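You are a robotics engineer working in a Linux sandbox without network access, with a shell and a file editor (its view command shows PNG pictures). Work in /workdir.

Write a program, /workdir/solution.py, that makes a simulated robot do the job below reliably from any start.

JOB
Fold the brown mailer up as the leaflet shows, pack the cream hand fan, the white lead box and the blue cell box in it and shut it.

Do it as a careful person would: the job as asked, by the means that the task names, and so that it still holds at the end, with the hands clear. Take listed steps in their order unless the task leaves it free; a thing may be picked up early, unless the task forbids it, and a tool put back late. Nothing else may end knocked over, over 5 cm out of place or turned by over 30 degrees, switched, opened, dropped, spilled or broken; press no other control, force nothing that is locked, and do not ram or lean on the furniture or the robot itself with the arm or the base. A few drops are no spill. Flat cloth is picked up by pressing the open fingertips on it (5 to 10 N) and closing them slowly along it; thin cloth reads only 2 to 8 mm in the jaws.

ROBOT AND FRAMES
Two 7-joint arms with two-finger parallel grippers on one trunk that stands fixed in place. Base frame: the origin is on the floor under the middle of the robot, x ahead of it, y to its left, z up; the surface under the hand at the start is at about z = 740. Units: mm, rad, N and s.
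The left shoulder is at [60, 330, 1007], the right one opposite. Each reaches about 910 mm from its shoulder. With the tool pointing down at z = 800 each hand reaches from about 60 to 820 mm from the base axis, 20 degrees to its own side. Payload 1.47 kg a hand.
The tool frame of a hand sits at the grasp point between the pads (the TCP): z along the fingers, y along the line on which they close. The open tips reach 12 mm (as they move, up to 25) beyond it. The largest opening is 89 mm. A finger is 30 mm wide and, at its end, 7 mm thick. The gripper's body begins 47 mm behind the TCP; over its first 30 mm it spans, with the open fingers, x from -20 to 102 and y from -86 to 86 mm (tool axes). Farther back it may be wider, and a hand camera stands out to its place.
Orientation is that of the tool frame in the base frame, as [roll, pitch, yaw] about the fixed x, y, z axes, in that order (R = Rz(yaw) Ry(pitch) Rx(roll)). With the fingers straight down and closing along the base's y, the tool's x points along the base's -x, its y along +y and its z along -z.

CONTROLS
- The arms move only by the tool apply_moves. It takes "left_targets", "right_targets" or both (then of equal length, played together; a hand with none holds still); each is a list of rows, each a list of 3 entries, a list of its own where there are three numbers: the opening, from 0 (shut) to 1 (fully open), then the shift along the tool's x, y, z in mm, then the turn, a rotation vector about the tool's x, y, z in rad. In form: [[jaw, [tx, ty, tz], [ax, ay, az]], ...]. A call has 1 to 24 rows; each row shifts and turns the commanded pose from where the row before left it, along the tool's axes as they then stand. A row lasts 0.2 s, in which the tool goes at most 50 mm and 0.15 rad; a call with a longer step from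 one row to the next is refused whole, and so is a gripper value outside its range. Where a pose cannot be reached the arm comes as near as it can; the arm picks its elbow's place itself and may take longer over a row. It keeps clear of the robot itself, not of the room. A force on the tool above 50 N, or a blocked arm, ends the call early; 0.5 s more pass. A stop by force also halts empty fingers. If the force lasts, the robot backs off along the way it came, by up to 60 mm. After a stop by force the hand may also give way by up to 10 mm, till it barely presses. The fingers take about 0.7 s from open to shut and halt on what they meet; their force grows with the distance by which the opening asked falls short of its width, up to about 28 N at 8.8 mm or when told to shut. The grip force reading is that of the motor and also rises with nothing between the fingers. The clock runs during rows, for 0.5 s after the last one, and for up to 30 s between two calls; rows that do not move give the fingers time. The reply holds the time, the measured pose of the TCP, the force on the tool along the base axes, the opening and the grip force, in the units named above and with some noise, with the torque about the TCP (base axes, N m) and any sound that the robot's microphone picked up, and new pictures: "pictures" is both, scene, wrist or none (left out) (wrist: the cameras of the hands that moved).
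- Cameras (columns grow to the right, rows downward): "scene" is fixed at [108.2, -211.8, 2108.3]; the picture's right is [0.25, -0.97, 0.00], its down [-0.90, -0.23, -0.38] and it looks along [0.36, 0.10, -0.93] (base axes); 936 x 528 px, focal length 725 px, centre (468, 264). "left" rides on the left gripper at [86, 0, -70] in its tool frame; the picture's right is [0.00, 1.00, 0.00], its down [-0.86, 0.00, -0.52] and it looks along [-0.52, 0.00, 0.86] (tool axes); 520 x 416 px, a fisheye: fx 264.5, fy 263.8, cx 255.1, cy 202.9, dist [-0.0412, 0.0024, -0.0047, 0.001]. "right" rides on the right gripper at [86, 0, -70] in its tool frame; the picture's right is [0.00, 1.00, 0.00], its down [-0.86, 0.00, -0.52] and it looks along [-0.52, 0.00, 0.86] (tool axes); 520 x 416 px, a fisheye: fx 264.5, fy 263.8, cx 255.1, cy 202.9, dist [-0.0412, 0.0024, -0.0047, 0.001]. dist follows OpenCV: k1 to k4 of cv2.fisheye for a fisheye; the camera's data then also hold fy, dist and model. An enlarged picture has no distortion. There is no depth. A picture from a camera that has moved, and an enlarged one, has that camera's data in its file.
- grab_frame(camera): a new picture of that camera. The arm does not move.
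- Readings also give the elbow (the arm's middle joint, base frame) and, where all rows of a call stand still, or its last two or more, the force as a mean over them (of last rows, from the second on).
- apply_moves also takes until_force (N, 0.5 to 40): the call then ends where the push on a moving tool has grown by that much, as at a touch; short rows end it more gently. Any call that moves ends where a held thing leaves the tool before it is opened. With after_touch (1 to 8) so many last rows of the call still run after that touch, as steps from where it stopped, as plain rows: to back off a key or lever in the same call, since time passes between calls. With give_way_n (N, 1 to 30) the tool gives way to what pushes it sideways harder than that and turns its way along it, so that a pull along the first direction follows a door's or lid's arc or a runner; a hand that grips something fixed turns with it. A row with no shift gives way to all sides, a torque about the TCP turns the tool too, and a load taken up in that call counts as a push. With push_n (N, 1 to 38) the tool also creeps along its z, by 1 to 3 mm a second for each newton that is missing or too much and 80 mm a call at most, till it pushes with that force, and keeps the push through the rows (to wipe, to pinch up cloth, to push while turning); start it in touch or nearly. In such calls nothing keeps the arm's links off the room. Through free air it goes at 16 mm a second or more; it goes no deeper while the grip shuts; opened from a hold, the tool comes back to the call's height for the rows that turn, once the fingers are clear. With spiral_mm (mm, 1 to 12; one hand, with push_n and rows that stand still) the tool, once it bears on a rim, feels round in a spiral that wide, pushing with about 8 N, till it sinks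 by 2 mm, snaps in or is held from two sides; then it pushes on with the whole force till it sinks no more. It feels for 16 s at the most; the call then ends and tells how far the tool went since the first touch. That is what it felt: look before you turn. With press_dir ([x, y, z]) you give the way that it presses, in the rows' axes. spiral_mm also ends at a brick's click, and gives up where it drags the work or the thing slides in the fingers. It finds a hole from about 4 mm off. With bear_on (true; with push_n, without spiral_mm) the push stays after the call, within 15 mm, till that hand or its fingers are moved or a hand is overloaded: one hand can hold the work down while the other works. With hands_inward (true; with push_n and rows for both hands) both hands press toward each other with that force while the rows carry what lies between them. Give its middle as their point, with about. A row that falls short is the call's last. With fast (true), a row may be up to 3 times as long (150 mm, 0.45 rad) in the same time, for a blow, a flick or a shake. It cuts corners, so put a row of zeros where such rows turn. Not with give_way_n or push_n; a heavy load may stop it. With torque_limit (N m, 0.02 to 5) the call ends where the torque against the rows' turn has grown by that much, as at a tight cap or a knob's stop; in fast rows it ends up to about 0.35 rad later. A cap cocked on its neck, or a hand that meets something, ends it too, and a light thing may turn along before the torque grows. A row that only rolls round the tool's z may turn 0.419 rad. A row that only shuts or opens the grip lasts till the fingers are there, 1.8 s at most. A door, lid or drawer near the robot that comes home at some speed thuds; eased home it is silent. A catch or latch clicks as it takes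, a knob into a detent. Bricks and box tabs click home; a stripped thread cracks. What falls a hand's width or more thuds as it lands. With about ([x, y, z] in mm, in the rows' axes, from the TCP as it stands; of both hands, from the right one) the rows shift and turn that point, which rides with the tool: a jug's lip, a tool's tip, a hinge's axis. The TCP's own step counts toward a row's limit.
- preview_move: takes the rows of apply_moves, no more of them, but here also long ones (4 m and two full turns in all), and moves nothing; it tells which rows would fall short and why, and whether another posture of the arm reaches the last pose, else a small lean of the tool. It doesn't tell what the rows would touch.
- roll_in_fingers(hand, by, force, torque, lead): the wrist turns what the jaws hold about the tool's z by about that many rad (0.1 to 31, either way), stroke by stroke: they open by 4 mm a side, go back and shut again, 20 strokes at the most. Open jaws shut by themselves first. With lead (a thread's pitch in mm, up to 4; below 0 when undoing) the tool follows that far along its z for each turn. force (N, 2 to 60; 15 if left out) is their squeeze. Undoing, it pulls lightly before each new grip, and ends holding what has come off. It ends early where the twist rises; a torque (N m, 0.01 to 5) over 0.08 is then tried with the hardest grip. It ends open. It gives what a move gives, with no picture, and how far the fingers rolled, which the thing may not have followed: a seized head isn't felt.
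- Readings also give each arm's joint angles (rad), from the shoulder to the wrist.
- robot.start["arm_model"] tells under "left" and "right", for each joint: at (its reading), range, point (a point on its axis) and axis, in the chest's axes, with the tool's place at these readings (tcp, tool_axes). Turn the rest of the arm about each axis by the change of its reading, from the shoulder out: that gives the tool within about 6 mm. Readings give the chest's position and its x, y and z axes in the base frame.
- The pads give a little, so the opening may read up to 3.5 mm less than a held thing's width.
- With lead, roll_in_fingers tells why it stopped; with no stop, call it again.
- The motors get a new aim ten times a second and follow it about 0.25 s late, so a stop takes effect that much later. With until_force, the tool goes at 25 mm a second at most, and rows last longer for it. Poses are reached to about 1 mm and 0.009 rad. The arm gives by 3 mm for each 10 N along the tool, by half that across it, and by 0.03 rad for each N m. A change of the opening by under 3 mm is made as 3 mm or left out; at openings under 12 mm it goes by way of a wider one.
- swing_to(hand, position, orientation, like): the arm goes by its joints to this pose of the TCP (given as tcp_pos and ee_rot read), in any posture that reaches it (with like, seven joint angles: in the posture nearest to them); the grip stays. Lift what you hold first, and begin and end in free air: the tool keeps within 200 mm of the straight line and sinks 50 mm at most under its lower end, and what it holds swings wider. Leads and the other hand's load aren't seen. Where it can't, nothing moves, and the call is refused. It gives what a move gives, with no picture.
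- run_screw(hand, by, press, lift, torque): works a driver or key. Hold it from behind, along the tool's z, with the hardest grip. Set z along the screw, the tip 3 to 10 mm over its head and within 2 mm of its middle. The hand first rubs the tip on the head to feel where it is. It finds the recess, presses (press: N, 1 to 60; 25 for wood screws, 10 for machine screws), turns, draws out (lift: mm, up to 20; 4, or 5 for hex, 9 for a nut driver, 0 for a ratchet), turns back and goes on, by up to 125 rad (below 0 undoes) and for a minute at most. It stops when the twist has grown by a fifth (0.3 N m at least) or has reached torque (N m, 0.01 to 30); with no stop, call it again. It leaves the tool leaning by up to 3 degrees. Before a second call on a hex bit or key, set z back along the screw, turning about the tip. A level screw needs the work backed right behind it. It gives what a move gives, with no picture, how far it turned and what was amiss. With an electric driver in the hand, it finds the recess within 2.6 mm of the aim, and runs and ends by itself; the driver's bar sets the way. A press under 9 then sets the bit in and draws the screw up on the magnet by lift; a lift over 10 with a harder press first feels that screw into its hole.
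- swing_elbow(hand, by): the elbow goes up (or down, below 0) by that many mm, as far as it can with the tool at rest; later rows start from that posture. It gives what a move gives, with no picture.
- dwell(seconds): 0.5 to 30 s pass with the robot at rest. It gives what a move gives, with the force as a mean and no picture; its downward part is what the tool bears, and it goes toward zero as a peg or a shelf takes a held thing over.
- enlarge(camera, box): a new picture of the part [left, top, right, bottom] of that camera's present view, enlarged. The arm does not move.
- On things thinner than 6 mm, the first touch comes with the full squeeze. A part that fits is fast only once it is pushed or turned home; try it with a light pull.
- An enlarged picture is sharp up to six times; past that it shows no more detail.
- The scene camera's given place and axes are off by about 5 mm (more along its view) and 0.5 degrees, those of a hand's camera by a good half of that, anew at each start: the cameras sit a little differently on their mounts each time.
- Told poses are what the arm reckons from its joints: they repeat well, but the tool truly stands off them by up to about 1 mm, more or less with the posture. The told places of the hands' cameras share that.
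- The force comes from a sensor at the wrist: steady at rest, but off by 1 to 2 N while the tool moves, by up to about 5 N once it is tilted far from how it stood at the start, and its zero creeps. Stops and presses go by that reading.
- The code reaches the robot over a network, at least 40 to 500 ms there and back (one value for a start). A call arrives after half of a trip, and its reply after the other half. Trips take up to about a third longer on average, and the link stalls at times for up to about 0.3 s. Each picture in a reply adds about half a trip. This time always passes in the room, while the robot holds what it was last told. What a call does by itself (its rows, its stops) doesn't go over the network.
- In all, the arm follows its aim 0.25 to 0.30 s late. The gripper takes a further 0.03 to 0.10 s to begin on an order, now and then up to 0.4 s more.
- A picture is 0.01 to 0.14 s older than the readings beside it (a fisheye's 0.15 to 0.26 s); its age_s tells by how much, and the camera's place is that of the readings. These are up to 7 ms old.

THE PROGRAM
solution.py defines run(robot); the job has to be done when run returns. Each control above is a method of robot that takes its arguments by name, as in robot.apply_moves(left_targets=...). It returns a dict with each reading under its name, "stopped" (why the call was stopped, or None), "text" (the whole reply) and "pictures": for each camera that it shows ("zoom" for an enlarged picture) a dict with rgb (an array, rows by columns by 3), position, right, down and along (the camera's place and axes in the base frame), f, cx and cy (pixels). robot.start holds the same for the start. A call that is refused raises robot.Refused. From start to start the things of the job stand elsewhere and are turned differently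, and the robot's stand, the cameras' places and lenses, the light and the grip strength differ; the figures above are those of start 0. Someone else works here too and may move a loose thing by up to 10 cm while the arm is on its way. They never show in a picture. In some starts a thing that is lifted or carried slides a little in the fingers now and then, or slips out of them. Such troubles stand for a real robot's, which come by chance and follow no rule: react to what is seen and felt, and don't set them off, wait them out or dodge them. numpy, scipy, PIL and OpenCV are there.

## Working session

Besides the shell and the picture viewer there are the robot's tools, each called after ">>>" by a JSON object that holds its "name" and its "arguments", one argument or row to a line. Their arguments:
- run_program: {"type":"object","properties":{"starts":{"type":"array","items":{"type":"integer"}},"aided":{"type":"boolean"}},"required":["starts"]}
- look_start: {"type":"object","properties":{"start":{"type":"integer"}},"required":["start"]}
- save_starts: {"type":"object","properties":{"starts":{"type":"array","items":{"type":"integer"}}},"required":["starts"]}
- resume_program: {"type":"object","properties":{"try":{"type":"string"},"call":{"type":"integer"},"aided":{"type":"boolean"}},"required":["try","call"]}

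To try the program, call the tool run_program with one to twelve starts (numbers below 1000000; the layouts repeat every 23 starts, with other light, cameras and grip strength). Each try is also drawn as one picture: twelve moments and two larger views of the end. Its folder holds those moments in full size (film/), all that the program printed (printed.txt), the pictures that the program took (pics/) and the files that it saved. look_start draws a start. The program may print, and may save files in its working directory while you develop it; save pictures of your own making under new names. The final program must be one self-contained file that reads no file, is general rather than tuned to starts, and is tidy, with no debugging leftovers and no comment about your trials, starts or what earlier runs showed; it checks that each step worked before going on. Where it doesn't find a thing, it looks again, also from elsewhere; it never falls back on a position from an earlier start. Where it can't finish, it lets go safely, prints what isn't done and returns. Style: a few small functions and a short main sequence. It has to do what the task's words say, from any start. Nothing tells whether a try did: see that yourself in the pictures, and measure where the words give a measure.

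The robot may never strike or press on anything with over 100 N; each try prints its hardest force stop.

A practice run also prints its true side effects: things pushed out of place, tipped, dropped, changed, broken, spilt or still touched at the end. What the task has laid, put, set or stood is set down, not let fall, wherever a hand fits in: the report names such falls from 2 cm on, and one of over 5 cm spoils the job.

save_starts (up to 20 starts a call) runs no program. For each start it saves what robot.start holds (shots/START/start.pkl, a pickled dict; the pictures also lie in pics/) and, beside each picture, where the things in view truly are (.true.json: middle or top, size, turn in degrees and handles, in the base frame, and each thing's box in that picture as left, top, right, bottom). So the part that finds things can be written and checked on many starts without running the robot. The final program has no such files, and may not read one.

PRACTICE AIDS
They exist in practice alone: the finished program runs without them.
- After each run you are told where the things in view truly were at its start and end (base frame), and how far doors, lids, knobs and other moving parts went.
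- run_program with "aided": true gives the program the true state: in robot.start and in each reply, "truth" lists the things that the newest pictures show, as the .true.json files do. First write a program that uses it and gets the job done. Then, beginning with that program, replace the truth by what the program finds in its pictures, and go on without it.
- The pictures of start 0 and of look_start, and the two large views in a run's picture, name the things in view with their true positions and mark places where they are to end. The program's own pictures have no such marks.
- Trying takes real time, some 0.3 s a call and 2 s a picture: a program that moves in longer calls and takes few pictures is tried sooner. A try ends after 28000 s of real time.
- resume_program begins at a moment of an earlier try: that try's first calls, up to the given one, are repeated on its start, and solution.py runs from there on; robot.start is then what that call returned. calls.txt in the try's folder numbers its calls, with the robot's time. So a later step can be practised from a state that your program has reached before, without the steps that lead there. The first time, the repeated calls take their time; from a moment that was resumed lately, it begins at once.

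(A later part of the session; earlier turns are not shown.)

View /workdir/dev/sheet.png

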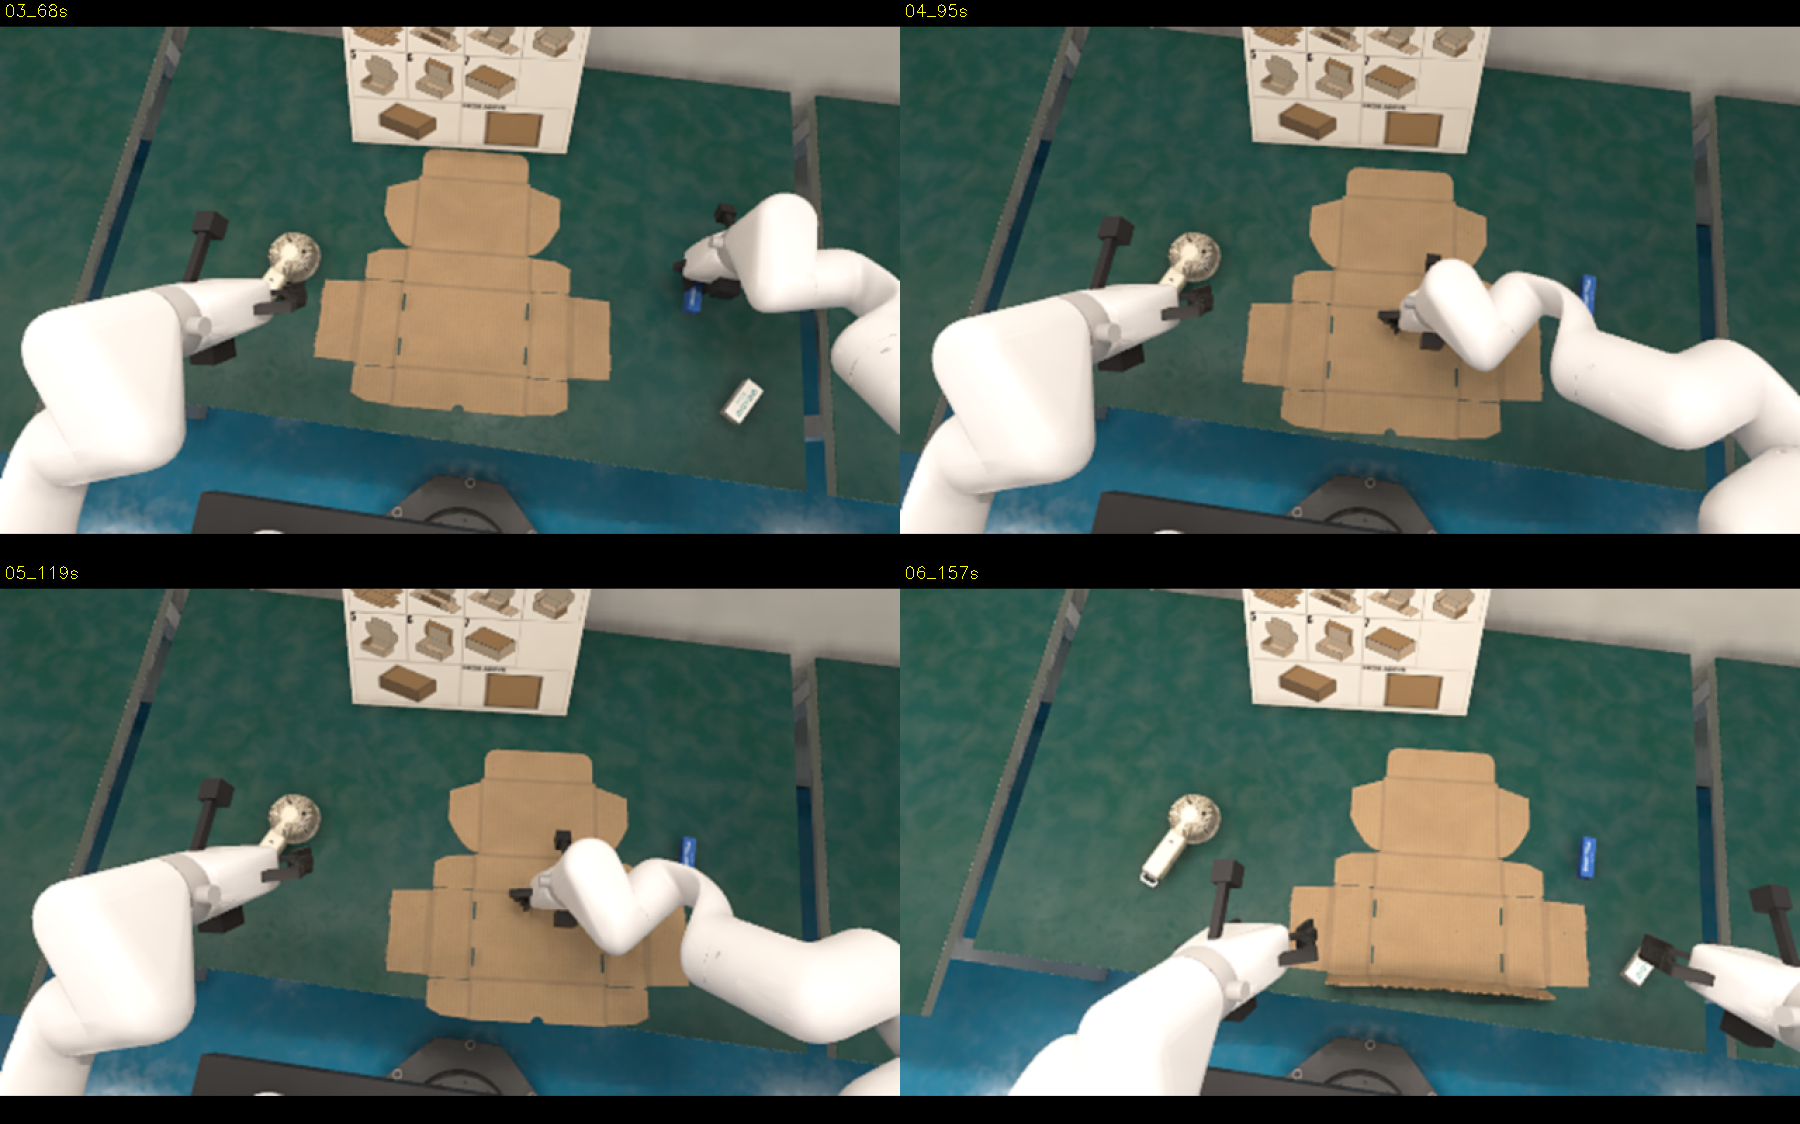

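```bash
cd /workdir; cat dev/p/b_model.py dev/p/d_see.py dev/p/e_find.py
```

```text
# The mailer's frame: u to the right, v toward the lid, z up, from the middle of the floor's underside.
HALF_U, HALF_V, CARD, WALL, FLAP_END = 118.2, 76.4, 2.8, 67.0, 259.5
PANELS = {  # parent, a point of the crease, and the outline of the flat blank's right half
    'floor': (None, None, [(0, -76.4), (118.2, -76.4), (118.2, 76.4), (0, 76.4)]),
    'front': ('floor', -HALF_V * V, [(0, -76.4), (115.1, -76.4), (115.1, -143.5), (11, -143.5), (0, -133)]),
    'back': ('floor', HALF_V * V, [(0, 76.4), (115.1, 76.4), (115.1, 144.9), (0, 144.9)]),
    'front_ear': ('front', 115.1 * U, [(115.1, -78), (186.5, -78), (186.5, -126), (162, -138.5), (115.1, -142)]),
    'back_ear': ('back', 115.1 * U, [(115.1, 78), (186.5, 78), (186.5, 126), (162, 138.5), (115.1, 142)]),
    'outer': ('floor', HALF_U * U, [(118.2, -76.4), (186.2, -76.4), (186.2, 76.4), (118.2, 76.4)]),
    'top': ('outer', 186.2 * U, [(186.2, -73), (193.1, -73), (193.1, 73), (186.2, 73)]),
    'inner': ('top', 193.1 * U, [(193.1, -73), (258, -71), (260.5, -50), (260.5, 50), (258, 71), (193.1, 73)]),
    'lid': ('back', 144.9 * V, [(0, 144.9), (107.5, 144.9), (107.5, 294), (0, 294)]),
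    'wing': ('lid', 107.5 * U, [(107.5, 147), (122, 150), (144, 170), (165.5, 207), (165.5, 266), (107.5, 287)]),
    'tuck': ('lid', 294 * V, [(0, 294), (102.5, 294), (102.5, 337), (95, 350), (82, 356), (0, 356)])}


def panel(name, s=1, **fold):
    """Pose of a panel on side s, with the named creases bent by so many degrees."""
    parent, crease, _ = PANELS[name]
    if parent is None:
        return np.eye(4)
    crease = crease * [s, 1, 1]
    bend = fold.get(name, fold.get(f'{HAND[s]}_{name}', 0))
    return panel(parent, s, **fold) @ turned((crease[1], -crease[0], 0), bend, crease + CARD / 2 * Z)


def slab(outline, low, high):
    return np.array([(x, y, z, 1.0) for x, y in outline for z in (low, high)])


def mailer_solids(place, **fold):
    return [slab(outline, 0, CARD) * [s, 1, 1, 1] @ (place @ panel(name, s, **fold)).T
            for name, (_, _, outline) in PANELS.items() for s in HAND]


def against(P, at, lean, cam=V):
    """Shut fingertips against the outer face of the panel with pose P, at a point of the flat blank."""
    T, outside = tips((P @ [*at, CARD / 2, 1])[:3], lean, cam), -P[:3, 2]
    return pose(outside * (3 + np.abs(outside @ T[:3, :2]) @ [13, 5])) @ T



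def bar(first, last, width, low, high):
    return slab([(x, y) for x in (first, last) for y in (-width / 2, width / 2)], low, high)


def disc(x, radius, low, high):
    return slab([(x + radius * cos(a), radius * sin(a)) for a in range(0, 360, 15)], low, high)


# Hand, colours, convex solids, the grip (along the item, width, height of the tips) and the place in the mailer (u, v, turn, lean).
Item = namedtuple('Item', 'hand colours solids along width height berth')
ITEMS = {
    'cream hand fan': Item(-1, ['pale'], [np.vstack([disc(49.5, 47, 3, 8), disc(49.5, 35, 0, 41)]),
                                          np.vstack([bar(-93, 10, 36, 2, 8), bar(-76, 10, 36, 8, 28)])], -18, 36, 8, (-9, 9, 210, -11)),
    'white lead box': Item(1, ['pale'], [bar(-37, 37, 30, 0, 20)], 0, 30, 11, (48, -46, 0, -15)),
    'blue cell box': Item(1, ['blue', 'pale'], [bar(-37, 37, 22, 0, 22)], 13, 22, 12, (52, -3, 18, 0))}


def item_solids(name, place):
    return [corners @ place.T for corners in ITEMS[name].solids]


GROUND = ['table', 'floor']


def balanced(rgb):
    """A picture with its tint and brightness set so that the table's green is the same in any light."""
    r, g, b = np.float32(rgb).transpose(2, 0, 1)
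    green = (r < 0.75 * g - 3) & (b < 1.1 * g) & (g > 30)
    cast, level = (np.median(b[green] / g[green]) / 0.87, np.median(g[green])) if green.mean() > 0.02 else (1, 100)
    return np.float32(np.dstack([r * cast ** 0.6, g, b / cast]) * 100 / level)


def colours(rgb):
    """Masks of the colours of the scene."""
    r, g, b = cv2.GaussianBlur(rgb, (0, 0), 0.8).transpose(2, 0, 1)
    blue = (b > 1.15 * g + 4) & (b + r > 1.95 * g)
    ground = (r < 0.84 * g - 3) & (b + r < 1.9 * g)
    card = (r > 1.07 * g) & (g > 1.22 * b + 2) & (r < 1.6 * g) & (g < 1.8 * b)
    return {'table': ground & (b < 1.08 * g), 'floor': ground & (b > 1.12 * g), 'card': card, 'blue': blue,
            'pale': (r > 0.88 * g) & (r < 1.25 * g) & (r > 110) & ~card & ~blue}


def camera_pose(picture, error):
    """The told place of a camera, put right by its mounting error (mm and degrees along its own axes)."""
    told = pose(picture['position'], np.column_stack([picture[k] for k in ('right', 'down', 'along')]))
    return told @ pose(error[:3], cv2.Rodrigues(np.radians(error[3:]))[0])


def sample(picture, rays):
    """The colours that a picture shows along rays in its camera's axes; black where it shows nothing of use."""
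    rgb, (x, y, z) = balanced(picture['rgb']), np.moveaxis(rays, -1, 0)
    scale = 1 / np.maximum(z, 1e-6)
    if picture.get('model') == 'fisheye':
        out = np.hypot(x, y) + 1e-9
        angle = np.arctan2(out, z)
        scale = np.minimum(angle, 1.4) * np.polyval([*picture['dist'][::-1], 1], np.minimum(angle, 1.4) ** 2) / out
        rgb[int(picture['cy'] + 0.5 * picture['fy']):] = 0  # the gripper's body
    columns, rows = picture['cx'] + picture['f'] * scale * x, picture['cy'] + picture.get('fy', picture['f']) * scale * y
    return cv2.remap(rgb, *np.clip([columns, rows], -9, 9999).astype(np.float32), cv2.INTER_LINEAR)


def plan_view(picture, error, frame, reach, step):
    """Colour masks of a square in the plane of a frame; rows go along its y and columns along its x."""
    x, y = np.meshgrid(*[np.arange(-reach, reach + 1, step)] * 2)
    T = np.linalg.inv(camera_pose(picture, error)) @ frame
    return colours(sample(picture, np.dstack([x, y]) @ T[:3, :2].T + T[:3, 3]))


class Outline:
    """Where a picture shows a colour, and where the background, round the given solids; free of distortion."""
    SIZE = 560

    def __init__(self, picture, error, solids, colour, background):
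        corners = np.vstack(solids) @ np.linalg.inv(camera_pose(picture, error)).T
        ahead = (corners.min(0) + corners.max(0))[:3] / 2
        radius = np.linalg.norm(corners[:, :3] - ahead, axis=1).max() + 40
        self.picture, self.f = picture, self.SIZE / 2 * np.linalg.norm(ahead) / radius
        self.turn = pose(R=Rot.align_vectors([unit(ahead)], [Z])[0].as_matrix())
        x, y = (np.indices([self.SIZE] * 2)[::-1] - self.SIZE / 2) / self.f
        masks = colours(sample(picture, np.dstack([x, y, np.ones_like(x)]) @ self.turn[:3, :3].T))
        self.rgb = np.uint8(np.clip(sample(picture, np.dstack([x, y, np.ones_like(x)]) @ self.turn[:3, :3].T), 0, 255))  # DEV
        fore, back = (cv2.GaussianBlur(np.any([masks[c] for c in names], 0).astype(np.float32), (0, 0), 1 + self.f / picture['f'])
                      for names in (colour, background))
        self.known = np.uint8(fore + back > 0.6) * 255
        self.shown = self.shrunk(np.uint8(fore > back) * 255)

    def shrunk(self, mask):
        return cv2.resize(mask & self.known, None, fx=0.25, fy=0.25, interpolation=cv2.INTER_AREA).astype(np.float32) / 255

    def drawn(self, solids, error):
        T, mask = np.linalg.inv(camera_pose(self.picture, error) @ self.turn), np.zeros_like(self.known)
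        for corners in solids:
            p = corners @ T.T
            pixels = 16 * (self.f * p[:, :2] / np.maximum(p[:, 2:3], 10) + self.SIZE / 2)
            cv2.fillConvexPoly(mask, cv2.convexHull(pixels.astype(np.int32)), 255, shift=4)
        return mask


def fit(pictures, colour, background, model, unknowns):
    """Tune the unknowns (each a first guess, its spread and a small step) from coarse to fine, until the solids that
    model makes of them match the pictures. Gives the values, the share of the area that misses and the share in view."""
    def masks(x):
        solids, errors = model(x)
        return [o.drawn(solids, errors[camera]) for o, (camera, _) in zip(outlines, pictures)]

    def misses(x, blur):
        return np.concatenate([cv2.GaussianBlur(o.shrunk(m) - o.shown, (0, 0), blur).ravel() for o, m in zip(outlines, masks(x))])

    guess, spread, step = np.array(unknowns, float).T
    x, stiff, (solids, errors) = guess.copy(), np.diag(0.05 / spread ** 2), model(guess)
    outlines = [Outline(picture, errors[camera], solids, colour, background) for camera, picture in pictures]
    for blur in (7, 3, 1.2):
        for _ in range(10):
            J = np.array([(misses(x + d, blur) - misses(x - d, blur)) / (2 * d.sum()) for d in np.diag(step)])
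            change = np.linalg.solve(J @ J.T + stiff, stiff @ (guess - x) - J @ misses(x, blur))
            size = np.abs(change / step).max() / blur
            x += change / max(1, size / 3)
            if size < 0.08:
                break
    whole = masks(x)
    seen = [o.shrunk(m) for o, m in zip(outlines, whole)]
    fit.last = outlines, seen  # DEV
    wrong = sum((np.abs(m - o.shown) * cv2.dilate(m, np.ones((13, 13)))).sum() for o, m in zip(outlines, seen))
    return x, (wrong + 1) / (np.sum(seen) + 1), np.sum(seen) / (np.count_nonzero(whole) / 16 + 1)


def lying(T, turn_step):
    """The unknowns of a thing that lies on the table near T."""
    return list(zip(place_of(T), (50, 50, 30), (1.5, 1.5, turn_step)))


def lookout(s):
    return tips((s * 240, -40, 300), (s * 18, -28))


def outer_lookout(s):
    return tips((s * 190, 20, 300), (s * 8, 0), s * U)


def inner_lookout(s):
    return tips((s * 270, 40, 190), (s * 25, 0), 0.3 * V - s * U)


def view_from(rig, where, pictures='wrist'):
    """Raise both hands, take them to these lookouts, or as near as they come, and give the pictures."""
    low = {s: pose((s * 30, -20, 260 - rig.here(s)[2, 3])) @ rig.here(s) for s in HAND if rig.here(s)[2, 3] < 200}
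    if low:
        rig.attempt(low)
    for s in HAND:
        rig.unwind(s)
    rig.attempt({s: where(s) for s in HAND})
    for s in HAND:
        rig.raise_elbow(s)
    rig.attempt({s: rig.here(s) for s in HAND}, {s: OPEN for s in HAND}, pictures=pictures)
    return rig.pictures()


def votes(rig, pictures, frame, reach, step, plus, minus):
    """A plan of the table in which the pictures vote for the colours plus and against the colours minus."""
    plans = [plan_view(picture, rig.error[camera], frame, reach, step) for camera, picture in pictures]
    return np.sign(sum(np.float32(np.any([m[c] for c in plus], 0)) - np.any([m[c] for c in minus], 0) for m in plans))


def footprint(solids, reach, step):
    mask = np.zeros([2 * reach // step + 1] * 2, np.uint8)
    for corners in solids:
        cv2.fillConvexPoly(mask, cv2.convexHull(np.int32((corners[:, :2] + reach) / step + 0.5)), 1)
    return mask


def search_blank(rig, pictures):
    """Slide and turn the flat blank's shape over a plan of the table."""
    plan, best = votes(rig, pictures, on_table(500, 0, 0), 900, 6, ['card'], GROUND), []
    for yaw in range(-180, 180, 4):
        shape = np.float32(footprint(mailer_solids(turned(Z, yaw)), 420, 6))
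        _, score, _, (x, y) = cv2.minMaxLoc(cv2.filter2D(plan, -1, 1.3 * shape - 0.3 * cv2.dilate(shape, np.ones((15, 15))), borderType=0))
        best.append((score / shape.sum(), 500 + 6 * x - 900, 6 * y - 900, yaw))
    score, *place = max(best)
    return on_table(*place) if score > 0.4 else None


def calibrate(rig, pictures):
    """Fit the flat blank's place and the hand cameras' mounting errors to pictures taken from several sides."""
    def model(x):
        return mailer_solids(on_table(*x[:3])), {'left': x[3:9], 'right': x[9:]}
    x, miss, _ = fit(pictures, ['card'], GROUND, model, lying(rig.box, 0.5) + ([(0, 3, 2)] * 3 + [(0, 0.3, 0.3)] * 3) * 2)
    rig.note('calibrate', miss, x[3:])  # DEV
    rig.box = on_table(*x[:3])
    rig.error.update(model(x)[1])
    return miss < 0.03


def find_edge(rig, pictures):
    """The table's front edge, as a frame with x along it and y onto the table."""
    frame, best = rig.box @ pose(-100 * V), []
    plan = votes(rig, pictures, frame, 450, 2, ['table'], ['floor'])
    points, sign = 2.0 * np.argwhere(plan)[:, ::-1] - 450, plan[plan != 0]
    for yaw in np.arange(-50, 50, 0.25):
        profile = np.bincount(np.int32(points @ [-sin(yaw), cos(yaw)] + 700.5), sign, 1400)
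        rise = np.convolve(profile, np.r_[np.linspace(0, 1, 12), 0, np.linspace(-1, 0, 12)], 'same')
        best.append((rise.max(), yaw, rise.argmax() - 700))
    score, yaw, offset = max(best)
    rig.note('edge score', score)  # DEV
    return frame @ turned(Z, yaw) @ pose(offset * V) if score > 200 else None


def measure(rig, pictures, expected, worst=0.04):
    """Fit the mailer's place and the named creases, from their expected and their former angles. Tells whether it fits."""
    def model(x):
        return mailer_solids(on_table(*x[:3]), **{**rig.fold, **dict(zip(expected, x[3:]))}), rig.error
    place, fits = rig.box, []
    for angles in [expected.values(), [rig.fold.get(name, 0) for name in expected]] * 2:
        x, miss, seen = fit(pictures, ['card'], GROUND, model, lying(place, 0.5) + [(deg, 20, 2) for deg in angles])
        rig.compare(x, expected, miss, seen)  # DEV
        place = on_table(*x[:3])
        fits.append((miss if seen > 0.3 else 1, x.tolist()))
        if min(fits)[0] < 0.04:
            break
    miss, x = min(fits)
    if miss < worst:
        rig.box = on_table(*x[:3])
        rig.fold.update(zip(expected, x[3:]))
    return miss < worst


def look(rig, **expected):
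    """Measure the mailer from the lookouts: the named creases, and those that can still swing."""
    loose = ['lid'] if rig.fold.get('left_outer', 0) > 80 else ['lid', 'front', 'back']
    expected = {**{name: rig.fold.get(name, 0) for name in loose}, **expected}
    if not any(measure(rig, view_from(rig, where), expected, worst) for where, worst in ((lookout, 0.04), (outer_lookout, 0.05), (lookout, 0.08))):
        raise Stuck('the mailer does not look as it should')


def sight(rig, name, picture, guess):
    """Fit an item to one picture. Gives its place, the share of it that misses and the share in view."""
    own = ITEMS[name].colours
    x, miss, seen = fit([picture], own, [c for c in (*GROUND, 'card', 'blue') if c not in own],
                        lambda x: (item_solids(name, on_table(*x)), rig.error), lying(guess, 1.5))
    rig.note('sight', name, picture[0], x, miss, seen)  # DEV
    return on_table(*x), miss, seen


def blobs(rig, name, camera, picture):
    """First guesses at an item: patches of its colour and size that the table or the card surrounds."""
    item, plan = ITEMS[name], plan_view(picture, rig.error[camera], on_table(500, 0, 0, 12), 750, 3)
    area, mask = footprint(item.solids, 120, 3).sum(), np.uint8(np.any([plan[c] for c in item.colours], 0))
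    mask = cv2.morphologyEx(cv2.morphologyEx(mask, cv2.MORPH_CLOSE, np.ones((3, 3))), cv2.MORPH_OPEN, np.ones((4, 4)))
    for blob in cv2.findContours(mask, cv2.RETR_EXTERNAL, cv2.CHAIN_APPROX_NONE)[0]:
        (x, y), (w, h), yaw = cv2.minAreaRect(blob)
        if 0.5 < cv2.contourArea(blob) / area < 2.5 and max(w, h) < 3.3 * np.sqrt(area):
            inside, near = (cv2.drawContours(np.zeros_like(mask), [blob], 0, 1, width) > 0 for width in (-1, 12))
            blue = plan['blue'][inside].mean() > 0.15
            if blue == ('blue' in item.colours) and (plan['table'] | plan['card'])[near & ~inside].mean() > 0.4:
                for flip in (0, 180)[:len(item.solids)]:
                    yield on_table(500 + 3 * x - 750, 3 * y - 750, yaw + 90 * (h > w) + flip)


def search_item(rig, name, pictures, within):
    """Take the best fit of the item on the working part of the table, near enough to its last place. Tells whether there is one."""
    last, fits = rig.items.get(name, rig.box), []
    for camera, picture in pictures:
        for guess in blobs(rig, name, camera, picture):
            taken = any(apart(guess, place) < 45 for other, place in rig.items.items() if other != name)
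            if apart(guess, last) < within and 0 < step_between(rig.edge, guess)[0][1] < 540 and not taken:
                place, miss, seen = sight(rig, name, (camera, picture), guess)
                if miss < 0.25 and seen > 0.6:
                    fits.append((miss + (1 - seen) / 2 + apart(guess, last) / 2000 + 0.1 * (camera == 'scene'), place))
    if fits:
        rig.items[name] = min(fits, key=lambda found: found[0])[1]
    return bool(fits)


def find_item(rig, name, pictures=()):
    """Search the pictures at hand, and then new ones from the lookouts and from over both sides of the table."""
    def aside(v):
        return lambda s: tips((s * 380, v, 280), (0, -15))
    if not search_item(rig, name, pictures, 650):
        if not any(search_item(rig, name, view_from(rig, where, 'both'), 650) for where in (lookout, aside(-80), aside(120), outer_lookout)):
            raise Stuck(f'the {name} is not to be seen')


def shows(rig, name, place):
    """Whether the picture just taken has the item's own colour over enough of this place."""
    (camera, picture), solids, own = rig.pictures()[0], item_solids(name, place), ITEMS[name].colours[:1]
    view = Outline(picture, rig.error[camera], solids, own, [c for c in (*GROUND, 'card', 'blue', 'pale') if c not in own])
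    wanted = view.shrunk(view.drawn(solids, rig.error[camera]))
    rig.note('shows', (wanted * view.shown).sum() / (wanted.sum() + 1), wanted.sum())  # DEV
    return (wanted * view.shown).sum() > 0.45 * wanted.sum()


def survey(rig):
    """Find the blank, the table's edge and the items. Gives the pictures that were taken."""
    blank = search_blank(rig, rig.pictures())
    for s in sorted(HAND, key=lambda s: s * rig.aim[s][1, 3]):
        rig.swing(s, tips((s * 260, 0, 300), cam=s * U))
    for _ in range(3):
        if blank is not None:
            rig.box = blank
            pictures = [p for where in (outer_lookout, inner_lookout, lookout) for p in view_from(rig, where, 'both')][::-1]
            close = [p for p in pictures if p[0] != 'scene']
            rig.edge = find_edge(rig, close) if calibrate(rig, close) else None
            if rig.edge is not None:
                for name in ITEMS:
                    find_item(rig, name, pictures)
                return pictures
        blank = search_blank(rig, view_from(rig, lookout, 'both'))
    raise Stuck("the flat mailer or the table's edge is not to be seen")
```

```bash
cd /workdir; cat dev/p/k_items.py dev/p/n_lid.py dev/p/x_main.py dev/p/y_dev.py; cat dev/mk dev/rp dev/cut dev/lg
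```

```text
def pick(rig, name):
    """Grip the item, looking again on the way in case it has been moved. Gives the hand's pose in the item's frame."""
    s, _, solids, along, width, height, _ = ITEMS[name]
    hold = tips((along, 0, height), cam=U, gap=width)

    def grasp():
        if len(solids) == 1 and (np.linalg.inv(rig.box) @ rig.items[name])[:3, 0] @ (V + 0.6 * U) < 0:
            rig.items[name] = rig.items[name] @ turned(Z, 180)
        return np.linalg.inv(rig.box) @ rig.items[name] @ hold

    for _ in range(5):
        wide = width + (12 if inside(rig, name) else 26)
        over = rig.attempt({s: pose(110 * Z) @ grasp()}, {s: wide}, rest=1, pictures='wrist')
        if not (over and search_item(rig, name, rig.pictures(), 160)):
            find_item(rig, name)
            continue
        rig.move({s: [pose(110 * Z) @ grasp(), pose(55 * Z) @ grasp()]}, speed=30)
        if rig.attempt({s: grasp()}, speed=10, until_force=5, pictures='wrist'):
            place, miss, seen = sight(rig, name, rig.pictures()[0], rig.items[name])
            shift, turn = step_between(rig.items[name], place)
            if inside(rig, name) or miss < 0.35 and seen > 0.3 and np.linalg.norm(shift) < 7 and abs(turn[2]) < 0.15:
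                if 15 < rig.grip(s, 0) < width + 5:
                    return hold
                rig.grip(s, wide)
        rig.shift(s, 110 * Z)
    raise Stuck(f'the {name} cannot be gripped')


def inside(rig, name):
    return np.all(np.abs(step_between(rig.box, rig.items[name])[0][:2]) < [HALF_U, HALF_V])


def carry(rig, name, way, T):
    """Take the held item along a way and lower it until it bears; let go if that is near the hand pose T. Tells whether it was."""
    s, width = ITEMS[name].hand, rig.opening(ITEMS[name].hand)
    if not (rig.attempt({s: way}, speed=35, rest=1) and rig.holds(s)):
        return False
    if rig.attempt({s: pose(14 * Z) @ T}, speed=10, until_force=4):
        rig.attempt({s: pose(-3 * Z) @ T}, speed=3, until_force=3)
    rig.note('set down', rig.here(s)[2, 3] - T[2, 3])  # DEV
    if not rig.holds(s) or rig.here(s)[2, 3] > T[2, 3] + 12:
        return False
    rig.grip(s, width + 7)
    return True


def park(rig, name, place):
    s = ITEMS[name].hand
    for _ in range(3):
        pick(rig, name)
        there = pose(step_between(rig.box, place)[0] - step_between(rig.box, rig.items[name])[0]) @ rig.here(s)
        if carry(rig, name, [pose(30 * Z) @ rig.here(s), pose(30 * Z) @ there], there):
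            rig.items[name] = pose(place[:3, 3], rig.items[name][:3, :3])
            return rig.shift(s, 110 * Z)
        rig.let_go()
    raise Stuck(f'the {name} cannot be set aside')


def clear_space(rig, pictures, route):
    """Move each item that lies where the blank or the hands will pass to the nearest free part of the table."""
    spot, reach, step = route[-1], 700, 4
    local = np.linalg.inv(spot)
    passed = [c for A, B in zip(route, route[1:]) for k in range(7) for c in mailer_solids(local @ between(A, B, k / 6))]
    passed = footprint(passed + [bar(-265, 265, 800, 0, 0)], reach, step)
    bare = cv2.medianBlur(votes(rig, pictures, spot, reach, step, ['table'], []), 5) > 0
    shifts = sorted(((u, v) for u in range(-300, 301, 10) for v in range(-300, 301, 10)), key=lambda d: np.hypot(*d))

    def room(area, name, place):
        solids = item_solids(name, local @ place)
        points = np.vstack(solids + [c.mean(0) for c in solids])[:, :2]
        return step * area[tuple(np.clip(np.int32((points + reach) / step + 0.5), 0, len(area) - 1).T[::-1])].min()

    def distances(mask):
        return cv2.distanceTransform(np.uint8(mask), cv2.DIST_L2, 3)

    def under(name):
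        return cv2.dilate(footprint(item_solids(name, local @ rig.items[name]), reach, step), np.ones((7, 7))) > 0

    for name, item in ITEMS.items():
        bare |= under(name)
        if room(distances(passed == 0), name, rig.items[name]) < 18:
            area = distances(bare & (passed == 0) & ~np.any([under(other) for other in ITEMS if other != name], 0))
            places = (spot @ pose((*d, 0)) @ local @ rig.items[name] for d in shifts)
            place = next((T for T in places if room(area, name, T) > 32 and 260 < from_shoulder(item.hand, T) < 620), None)
            if place is None:
                raise Stuck(f'there is no room to set the {name} aside')
            park(rig, name, place)


def pack(rig, name):
    """Lay the item in its place; one that does not go down there is put back and gripped anew."""
    s, (u, v, turn, lean) = ITEMS[name].hand, ITEMS[name].berth
    berth = pose((u, v, CARD)) @ turned(Z, turn)
    for _ in range(4):
        hold = pick(rig, name)
        start, there = rig.here(s), berth @ turned(U, lean) @ hold
        way = [pose(88 * Z) @ start, pose((s * 300, -20, 88)) @ turned(Z, 90 - s * 45) @ hold, pose(85 * Z) @ there]
        laid = carry(rig, name, way, there)
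        if rig.holds(s) and not carry(rig, name, way[::-1], start):
            raise Stuck(f'the {name} can be neither packed nor put back')
        rig.move({s: rig.here(s) @ pose(-85 * Z)}, speed=25, rest=1, pictures='wrist')
        done = laid and shows(rig, name, rig.box @ berth)
        pictures = rig.pictures()
        rig.move({s: [pose((s * 100, -30, 40)) @ rig.here(s), lookout(s)]})
        if done:
            rig.items[name] = rig.box @ berth
            return
        look(rig)
        find_item(rig, name, rig.pictures() + pictures)
    raise Stuck(f'the {name} does not stay in its place')


def fold_wings(rig):
    """Both hands pinch a wing from above; each in turn bends its own in while the other steadies the lid."""
    def grasp(s, deg, back_off=0):
        upright = tips((s * 143, HALF_V, 180), (s * 24, 0), -s * U)
        return panel('wing', s, back=90, wing=deg) @ np.linalg.inv(panel('back', back=90)) @ upright @ pose(-back_off * Z)
    rig.move({s: pose((s * 40, -90, 20)) @ grasp(s, 0, 55) for s in HAND}, {s: 70 for s in HAND})
    rig.move({s: [grasp(s, 0, 55), grasp(s, 0)] for s in HAND}, speed=25)
    rig.move({s: grasp(s, 0) for s in HAND}, {s: 0 for s in HAND})
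    for s in HAND:
        rig.move({s: [grasp(s, deg) for deg in (*range(20, 121, 20), 100, 80, 60)]}, speed=15)
    rig.attempt({s: grasp(s, 60) for s in HAND}, {s: 24 for s in HAND})
    rig.move({s: [grasp(s, 60, 55), pose((s * 70, -20, 0)) @ grasp(s, 60, 55)] for s in HAND})


def over_wing(s, u):
    return tips((s * u, HALF_V, 160), (s * 65, 0), s * U, 64)


def flatten_wings(rig):
    """From both sides at once, slide the open jaws over the lid's edges and squeeze the wings flat against it."""
    rig.move({s: [pose((s * 30, 0, 50)) @ over_wing(s, 175), over_wing(s, 165)] for s in HAND}, {s: 64 for s in HAND}, rest=1)
    rig.move({s: over_wing(s, 78) for s in HAND}, speed=10)
    rig.move({s: over_wing(s, 78) for s in HAND}, {s: 0 for s in HAND}, rest=4)


def fold_tuck(rig, s=1):
    """Sweep the tuck flap forward while the other hand still holds the lid."""
    def sweep(deg):
        return against(panel('tuck', back=90, tuck=deg), (s * 20, 337), (s * 25, np.interp(deg, [0, 60], [10, 0])), s * U)
    def leave(h):
        rig.grip(h, 64)
        rig.move({h: over_wing(h, 170)}, speed=20)
    flatten_wings(rig)
    leave(s)
    rig.move({s: [pose((s * 160, 30, 10)) @ sweep(0), pose(30 * V) @ sweep(0)]}, {s: 0}, rest=1)
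    rig.move({s: [sweep(deg) for deg in (*range(0, 121, 15), 120, 100, 75, 50)] + [pose((s * 60, 0, 40)) @ sweep(50)]}, speed=12)
    leave(-s)


def lead_flap_in(rig, s=1):
    """The open jaws of hand s straddle the lid's front edge, bend the tuck flap under and lead it in behind
    the front wall; the other hand keeps the mailer from sliding back."""
    def astride(lid, flap, reach=47, lean=0):
        p = panel('tuck', back=90, lid=lid, tuck=flap) @ [0, 294 + reach, 0, 1]
        return tips(p[:3], (0, lean), s * U, 56, (0, s * 28, 0))
    def bent(lid, lean, flap=118):
        return astride(lid, flap, 56 * cos(lid + lean) / sin(flap), lean)
    def on_lid(lid):
        p = panel('lid', back=90, lid=lid) @ [0, 250, 0, 1]
        return tips(p[:3], (0, 0), s * U, 60, (0, -s * 30, 0))
    stop = against(panel('back', back=90), (0, HALF_V + 30), (-s * 55, 36))
    way_in = [pose((-s * 185, 20, 100)) @ stop, pose((-s * 120, 28, 50)) @ stop, pose((-s * 40, 25, 10)) @ stop]
    first = np.clip(rig.fold['lid'], 0, 35)
    bend = [astride(first + more, flap) for more, flap in ((0, 45), (2, 60), (9, 74), (20, 90))]
    bend += [bent(lid, lean) for lid, lean in ((35, 0), (45, -4), (55, -9), (60, -11)) if lid > first + 24]
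    rig.move({-s: way_in, s: pose(25 * Z) @ bend[0]}, {-s: 0, s: 56}, rest=1)
    rig.move({-s: [pose(15 * V) @ stop, stop]}, speed=15)
    rig.move({s: bend}, speed=12)
    rig.move({s: [bent(66, -14), bent(74, -18)]}, speed=5)
    rig.move({s: on_lid(75)}, {s: 60}, speed=5)
    rig.move({s: [on_lid(81), on_lid(88)]}, speed=8)
    rig.move({s: pose(45 * Z) @ rig.here(s), -s: way_in[::-1]})


def press_lid(rig, s=1):
    """Press the lid home. Tells whether it went down level with the walls."""
    top = tips((0, -48, 67.5), cam=s * U)
    rig.move({s: [pose((s * 40, 0, 90)) @ top, pose(40 * Z) @ top]}, {s: 0})
    rig.attempt({s: pose(-4 * Z) @ top}, speed=5, until_force=18)
    height = rig.measured(s)[2, 3] - (rig.box @ top)[2, 3]
    rig.note('lid top', height)  # DEV
    rig.move({s: pose(70 * Z) @ top})
    return height < 6


def fold(rig, what, action, **ranges):
    """Do a folding step until each named crease (lowest angle, first guess, highest angle) stands within its range."""
    for _ in range(3):
        rig.note('==', what)  # DEV
        try:
            action(rig)
        except Stuck as trouble:
            print(f'Trouble in trying to {what}:', trouble)
            rig.let_go()
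        look(rig, **{name: usual for name, (_, usual, _) in ranges.items()})
        if all(low <= rig.fold[name] <= high for name, (low, _, high) in ranges.items()):
            return
    raise Stuck(f'could not {what}')


def lock_side(rig, s):
    """Fold a side wall and seat it, until both of its tabs have been heard to click home."""
    side, clicks = HAND[s], rig.clicks
    rig.fold.update({side + '_top': 87, side + '_inner': 93, side + '_front_ear': 90, side + '_back_ear': 90})
    for _ in range(3):
        fold(rig, f'fold the {side} side', lambda rig: fold_side(rig, s), **{side + '_outer': (80, 90, 100)})
        seat_tabs(rig, s)
        if rig.clicks >= clicks + 2:
            return
    raise Stuck(f'the {side} tabs do not click home')


def shut(rig):
    fold(rig, 'lead the tuck flap in', lead_flap_in, lid=(70, 78, 100), tuck=(76, 95, 150))
    for _ in range(3):
        level = press_lid(rig)
        look(rig, lid=80)
        if level and rig.fold['lid'] > 81:
            return
    raise Stuck('the lid does not stay down')


def job(rig):
    pictures = survey(rig)
    clear_space(rig, pictures, [rig.box, overhanging(rig), working_spot(rig), working_spot(rig, 270)])
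    look(rig)
    fold(rig, 'raise the front wall', fold_front_wall, front=(58, 75, 100))
    sides = iter((1, -1, 1))
    fold(rig, 'raise the back wall', lambda rig: fold_back_wall(rig, next(sides)), back=(80, 97, 110), left_back_ear=(-80, -38, 30), right_back_ear=(-80, -38, 30))
    centre(rig)
    for s, side in HAND.items():
        fold(rig, f'turn the {side} ears in', lambda rig: fold_ears(rig, s), **{f'{side}_{end}_ear': (50, 83, 130) for end in ('front', 'back')})
    for s in HAND:
        lock_side(rig, s)
    rig.fold.update(front=89, back=90, left_outer=90, right_outer=90, lid=0)
    for name in ITEMS:
        rig.note('==', name)  # DEV
        pack(rig, name)
    look(rig, left_wing=0, right_wing=0, lid=0)
    fold(rig, 'bend the wings in', fold_wings, left_wing=(45, 58, 110), right_wing=(45, 58, 110))
    fold(rig, 'bend the tuck flap in', fold_tuck, left_wing=(87, 100, 125), right_wing=(87, 93, 125), tuck=(45, 60, 100), lid=(-15, 0, 15))
    shut(rig)


def run(robot):
    rig = Rig(robot)
    try:
        job(rig)
    except Stuck as trouble:
        print('Not done:', trouble)
        rig.let_go()

np.set_printoptions(precision=1, suppress=True, linewidth=200)
import pickle, zlib, os, sys, time
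REPLAY = None
SNAP = ()
class Tape:
    """records replies; plays the first ones back when a try is resumed"""
    def __init__(s, robot):
        s.refused = []; s.robot = robot; s.Refused = robot.Refused; s.log = [('start', s.pack(robot.start))]; s.old = []; s.start = robot.start
        if REPLAY and not globals().get('MOCK'):
            s.old = pickle.load(open(f'/workdir/runs/{REPLAY[0]}/tape.pkl', 'rb'))[:REPLAY[1] + 1]
            s.log = s.old[:1]; s.start = s.unpack(s.old[0][1])
    def pack(s, r): return None if globals().get('MOCK') else zlib.compress(pickle.dumps(dict(r)), 1)
    def unpack(s, b): return pickle.loads(zlib.decompress(b))
    def live(s): return len(s.log) >= len(s.old)
    def __getattr__(s, name):
        def f(**a):
            if not s.live():
                n, b = s.old[len(s.log)]; assert n == name, (len(s.log), n, name)
                s.log.append((n, b)); return s.unpack(b)
            try: r = getattr(s.robot, name)(**a)
            except s.Refused as e: s.refused.append((len(s.log), name, str(e))); raise
            s.log.append((name, s.pack(r))); return r
        return f
    def save(s):
        if not globals().get('MOCK'): pickle.dump(s.log, open('tape.pkl', 'wb'))
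def short(k): return ''.join(w[0] for w in k.replace('_', ' ').split())
class DevRig(Rig):
    def __init__(self, robot):
        super().__init__(Tape(robot)); self.truth = {}; self.take(self.reading); self.lines = []; self.sc = self.reading['pictures']['scene']; DevRig.me = self
    def take(self, r):
        self.last = {x['name']: x for x in r.get('truth', []) or []}
        for k, x in self.last.items():
            if k in ITEMS and k in self.truth and np.linalg.norm(np.subtract(x['centre'], self.truth[k]['centre'])) > 3:
                self.note('   moved', k, (np.linalg.inv(self.box) @ [*x['centre'], 1])[:3], 'yaw', x['yaw'] - place_of(self.box)[2], 'tilt', x['tilt'])
        self.truth.update(self.last)
    def note(self, *a):
        self.lines.append(' '.join(f'{x:.3g}' if isinstance(x, (float, np.floating)) else str(x) for x in a))
    def call(self, name, **a):
        try: super().call(name, **a)
        except Stuck as e: self.note('!! refused', str(e)[:150]); raise
        r = self.reading; f = sys._getframe(1)
        while f.f_code.co_name in ('attempt', 'move', 'shift', 'grip', 'bear', 'press', 'lift', 'swing'): f = f.f_back
        hands = [s for s in (-1, 1) if HAND[s] + '_targets' in a or name != 'apply_moves']
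        odd = [(r['stopped'] or '').replace('as much as was asked', 'asked.')[:90]] + [l for l in r['text'].split('\n') if 'out of reach' in l] + [str(r.get('heard') or '')]
        if f.f_code.co_name != 'raise_elbow': self.note(len(self.robot.log) - 1, f"t{r['time']:.0f} {f.f_code.co_name}:{f.f_lineno}", *(f"{HAND[s][0]}{np.int32((np.linalg.inv(self.box) @ self.measured(s) @ [0, 0, tip_reach(self.opening(s)), 1])[:3].round())} F{np.int32(self.force(s).round())} g{self.opening(s):.0f}" for s in hands), *('!! ' + x for x in odd if x))
        if r.get('truth'): self.take(r)
        if f.f_code.co_name in SNAP and self.robot.live(): self.snap()
    def state(self):
        m = self.last.get('brown mailer'); d = ''
        if m: d = f"d={np.array(place_of(np.linalg.inv(self.box) @ on_table(*m['centre'][:2], m['yaw'])))} t{m['tilt']}"
        return d + ' ' + ' '.join(f"{short(k[13:])}={x['now']:.0f}" for k, x in sorted(self.last.items()) if 'now' in x and abs(x['now']) > 2.5)
    def snap(self, half=260):
        if not self.truth or not self.robot.live() or globals().get('MOCK'): return
        c = self.sc; d = self.box[:3, 3] + self.box[:3, 1] * 40 + [0, 0, 60] - c['position']; z = d @ c['along']
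        u = c['cx'] + c['f'] * (d @ c['right']) / z; v = c['cy'] + c['f'] * (d @ c['down']) / z; r = half * c['f'] / z
        self.take(self.robot.robot.enlarge(camera='scene', box=[int(b) for b in (max(0, u - r * 1.3), max(0, v - r), min(936, u + r * 1.3), min(528, v + r))]))
        self.note('   snap', self.state())
    def compare(self, x, names, miss, seen):
        old, self.box = self.box, on_table(*x[:3])
        self.note('LOOK', np.array(x[:3]), 'moved', np.array(place_of(np.linalg.inv(old) @ self.box)), f'miss {miss:.3f} seen {seen:.2f}', *(f'{short(k)}={v:.0f}' for k, v in zip(names, x[3:])), '| true', self.state())
        self.box = old
Rig, plain_run = DevRig, run
def run(robot):
    t = time.time()
    try: plain_run(robot)
    finally:
        me = DevRig.me; me.robot.save()
        if not globals().get('MOCK'): open('log.txt', 'w').write('\n'.join(me.lines) + '\n')
        print([l for l in me.lines if l.startswith('==')][-1:], f'{time.time() - t:.0f}s real')
#!/bin/bash
cat /workdir/dev/p/*.py > /workdir/solution.py && python3 -m py_compile /workdir/solution.py
#!/bin/bash
# rp RUN N [STAGE] : set the replay point (no arguments: none) and build; with STAGE: begin there without the tape
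cd /workdir
if [ -z "$1" ]; then v=None; else v="('$(basename $(ls -d runs/$1* | head -1))', $2${3:+, \"$3\"})"; fi
sed -i "s/^REPLAY = .*/REPLAY = $v/" dev/p/y_dev.py; dev/mk; grep ^REPLAY solution.py
#!/bin/bash
# cut RUNDIR FROM TO [N]: a part of a log
sed -n "/$2/,/$3/p" /workdir/runs/$1/log.txt | grep -v -E "raise_elbow|view_from|drag_to_edge" | sed 's/; the commanded.*//; s/the force on the tool changed by asked./touch/' | cut -c1-${5:-190} | head -${4:-60}
#!/bin/bash
# lg RUN : the gist of each log of a run
for d in /workdir/runs/$1_*; do echo "### $(basename $d)"; grep -E "${2:-LOOK|==|!!|moved|calib|set down}" $d/log.txt | grep -v -E "was asked|by asked" | cut -c1-${3:-220}; done
```

```bash
cd /workdir; dev/cut 071_start30 "== raise the back" "== turn the right" 45 170; echo; dev/cut 071_start29 "== raise the back" "== turn the right" 30 170
```

```text
== raise the back wall
79 t161 pinch_front_wall:737 l[-61 -91 108] F[0 0 0] g70
80 t163 pinch_front_wall:738 l[-61 -76  48] F[0 0 0] g70
81 t164 pinch_front_wall:739 l[-60 -77  43] F[-1  0  2] g3
82 t166 slide:748 l[-59 -76  43] F[ 0 -1  3] g3 r[244 -45 310] F[0 1 0] g89
LOOK [450.4  -1.  -90.4] moved [-0.2  0.4 -0.3] miss 0.006 seen 0.85 f=89 b=2 l=-2 | true d=[-1.   0.6  0.4] t0 fw=90 lfe=-4 rfe=-4
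83 t169 raise_lid:778 l[-88 -77 111] F[0 0 0] g3 r[240 127 199] F[0 1 0] g0
84 t171 raise_lid:779 r[190 216  75] F[0 0 0] g0
85 t173 raise_lid:780 r[130 216  69] F[0 1 0] g0
86 t174 raise_lid:781 l[-58 -75  43] F[-2  0  5] g3
87 t176 raise_lid:782 l[-60 -76  47] F[0 1 0] g60
88 t177 raise_lid:784 l[-60 -78 126] F[0 0 0] g60
89 t179 raise_lid:785 l[-24  -5  57] F[0 0 0] g0
90 t180 raise_lid:786 l[-23  -2  16] F[0 3 8] g0
91 t182 raise_lid:786 l[-24  -1  10] F[ 0  3 10] g0
92 t183 raise_lid:786 l[-24  -1   8] F[-2 -1 14] g0
93 t186 raise_lid:787 r[ 88  77 156] F[0 0 0] g0
94 t188 raise_lid:788 r[130 212  76] F[0 1 0] g0
95 t190 raise_lid:789 l[-24  -3 111] F[0 1 0] g0
96 t192 fold_back_wall:796 l[-166   -9   30] F[0 1 0] g0
97 t193 fold_back_wall:797 l[-166   -9   14] F[0 0 0] g0
98 t195 fold_back_wall:797 l[-166  -10    9] F[-1 -6 19] g0
99 t196 fold_back_wall:797 l[-166  -10    9] F[-1 -5 21] g0
100 t201 fold_back_wall:800 r[-39  76  55] F[0 0 0] g0
101 t206 fold_back_wall:801 r[-40  24  15] F[0 0 0] g0
102 t214 fold_back_wall:802 l[-166   -9    9] F[-1 -4 20] g0 r[-40  24  15] F[0 0 0] g0
103 t218 fold_back_wall:803 r[229 117 103] F[0 0 0] g0
104 t219 fold_back_wall:804 l[-197  -11  111] F[0 0 0] g0
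LOOK [456.9   8.6 -86.7] moved [-9.6  6.5  3.8] miss 0.045 seen 0.97 l=1 f=73 b=19 lbe=1 rbe=-2 | true d=[ 1.7  1.  -0.3] t0 fw=73 lfe=-3 rfe=-4
LOOK [458.2   8.6 -86.7] moved [-9.6  7.8  3.7] miss 0.036 seen 0.98 l=-15 f=72 b=29 lbe=-5 rbe=-5 | true d=[ 1.6 -0.3 -0.3] t0 fw=73 lfe=-3 rfe=-4
== raise the back wall
110 t233 pinch_front_wall:737 r[ 61 -90 108] F[0 0 0] g70
111 t235 pinch_front_wall:738 r[ 62 -77  47] F[0 0 0] g70
112 t236 pinch_front_wall:739 r[ 60 -76  42] F[1 0 0] g3
113 t238 slide:748 l[-244  -45  310] F[0 0 0] g89 r[ 60 -76  42] F[0 0 0] g3
LOOK [448.4   0.7 -90.4] moved [-1.9 -1.6 -0.2] miss 0.016 seen 0.82 f=90 b=34 l=-20 | true d=[3.7 1.6 0.4] t0 bw=19 fw=90 lfe=-3 rfe=-4
114 t242 raise_lid:778 l[-240  127  200] F[0 0 0] g0 r[ 90 -74 109] F[0 0 0] g3
115 t243 raise_lid:779 l[-189  217   76] F[0 0 0] g0
116 t245 raise_lid:780 l[-129  216   70] F[0 0 0] g0
117 t247 raise_lid:781 r[ 62 -75  42] F[ 0  0 -1] g3
118 t248 raise_lid:782 r[ 63 -75  46] F[ 0  0 -1] g60
119 t249 raise_lid:784 r[ 63 -74 125] F[0 0 0] g60
120 t250 raise_lid:785 r[25 -5 57] F[ 0  0 -1] g0
121 t252 raise_lid:786 r[25 -5 10] F[ 0  0 -1] g0
122 t253 raise_lid:786 r[25 -4  7] F[ 3 -4 14] g0

== raise the back wall
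55 t126 pinch_front_wall:737 l[-62 -90 107] F[0 1 0] g70
56 t128 pinch_front_wall:738 l[-62 -77  47] F[0 1 0] g70
57 t130 pinch_front_wall:739 l[-60 -76  41] F[0 1 0] g3
58 t132 slide:748 l[-60 -76  42] F[0 1 0] g3 r[244 -44 311] F[-1  0  1] g89
LOOK [494.6  -0.2 -89.9] moved [ 0.6 -0.5  0. ] miss 0.006 seen 0.87 f=89 b=2 l=-3 | true d=[-2.2  0.4 -0.1] t0 fw=90 lfe=-5 rfe=-5
59 t135 raise_lid:778 l[-89 -76 110] F[ 0  1 -1] g3 r[240 127 200] F[-1  0  2] g0
60 t137 raise_lid:779 r[190 216  76] F[0 0 1] g0
61 t138 raise_lid:780 r[130 215  69] F[0 0 1] g0
62 t140 raise_lid:781 l[-61 -75  42] F[-2  0  0] g3
63 t142 raise_lid:782 l[-62 -76  45] F[0 0 0] g60
64 t143 raise_lid:784 l[-62 -75 126] F[0 0 0] g60
65 t145 raise_lid:785 l[-24  -4  57] F[-1  0  0] g0
66 t146 raise_lid:786 l[-25  -2  15] F[-2  2  8] g0
67 t148 raise_lid:786 l[-25  -1   8] F[-3  3  9] g0
68 t150 raise_lid:786 l[-25  -1   8] F[-4 -2 16] g0
69 t153 raise_lid:787 r[ 88  77 157] F[-1  2  0] g0
70 t155 raise_lid:788 r[130 211  76] F[-1  0  1] g0
71 t157 raise_lid:789 l[-27  -2 108] F[-1  1 -1] g0
72 t160 fold_back_wall:796 l[-166  -10   31] F[ 0  0 -1] g0
73 t161 fold_back_wall:797 l[-166  -10   14] F[0 1 0] g0
74 t163 fold_back_wall:797 l[-166   -9    8] F[-5 -5 21] g0
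75 t164 fold_back_wall:797 l[-166   -9    8] F[-1 -3 19] g0
76 t169 fold_back_wall:800 r[-40  75  58] F[1 2 1] g0
77 t175 fold_back_wall:801 r[-37  37  38] F[ 5  7 26] g0
78 t182 fold_back_wall:802 l[-166   -9    8] F[-1 -2 20] g0 r[-38  30  25] F[ 2  6 10] g0
79 t187 fold_back_wall:803 r[229 117 104] F[0 0 0] g0
80 t188 fold_back_wall:804 l[-197  -10  110] F[ 0  1 -1] g0
LOOK [495.7   7.9 -88.2] moved [-8.   1.1  1.7] miss 0.020 seen 0.98 l=-4 f=68 b=101 lbe=-38 rbe=-40 | true d=[-0.1 -0.7  0.2] t0 lbe=-38 lfe=-4 rfe=-5 rlw=8
== turn the right ears in
```

```bash
cd /workdir; cat > dev/p/z_exp.py <<'EOF'
SNAP = ('raise_lid', 'fold_back_wall')
_fb = fold_back_wall
def fold_back_wall(rig, s):
    _fb(rig, s)
    raise SystemExit
EOF
dev/rp 071_start30 85; sed -n 84,88p runs/071_start30/calls.txt | cut -c1-150
```

```text
REPLAY = ('071_start30', 85)
84 171.1 s apply_moves
85 172.6 s apply_moves
86 174.2 s apply_moves
87 175.9 s apply_moves
88 176.9 s apply_moves
```

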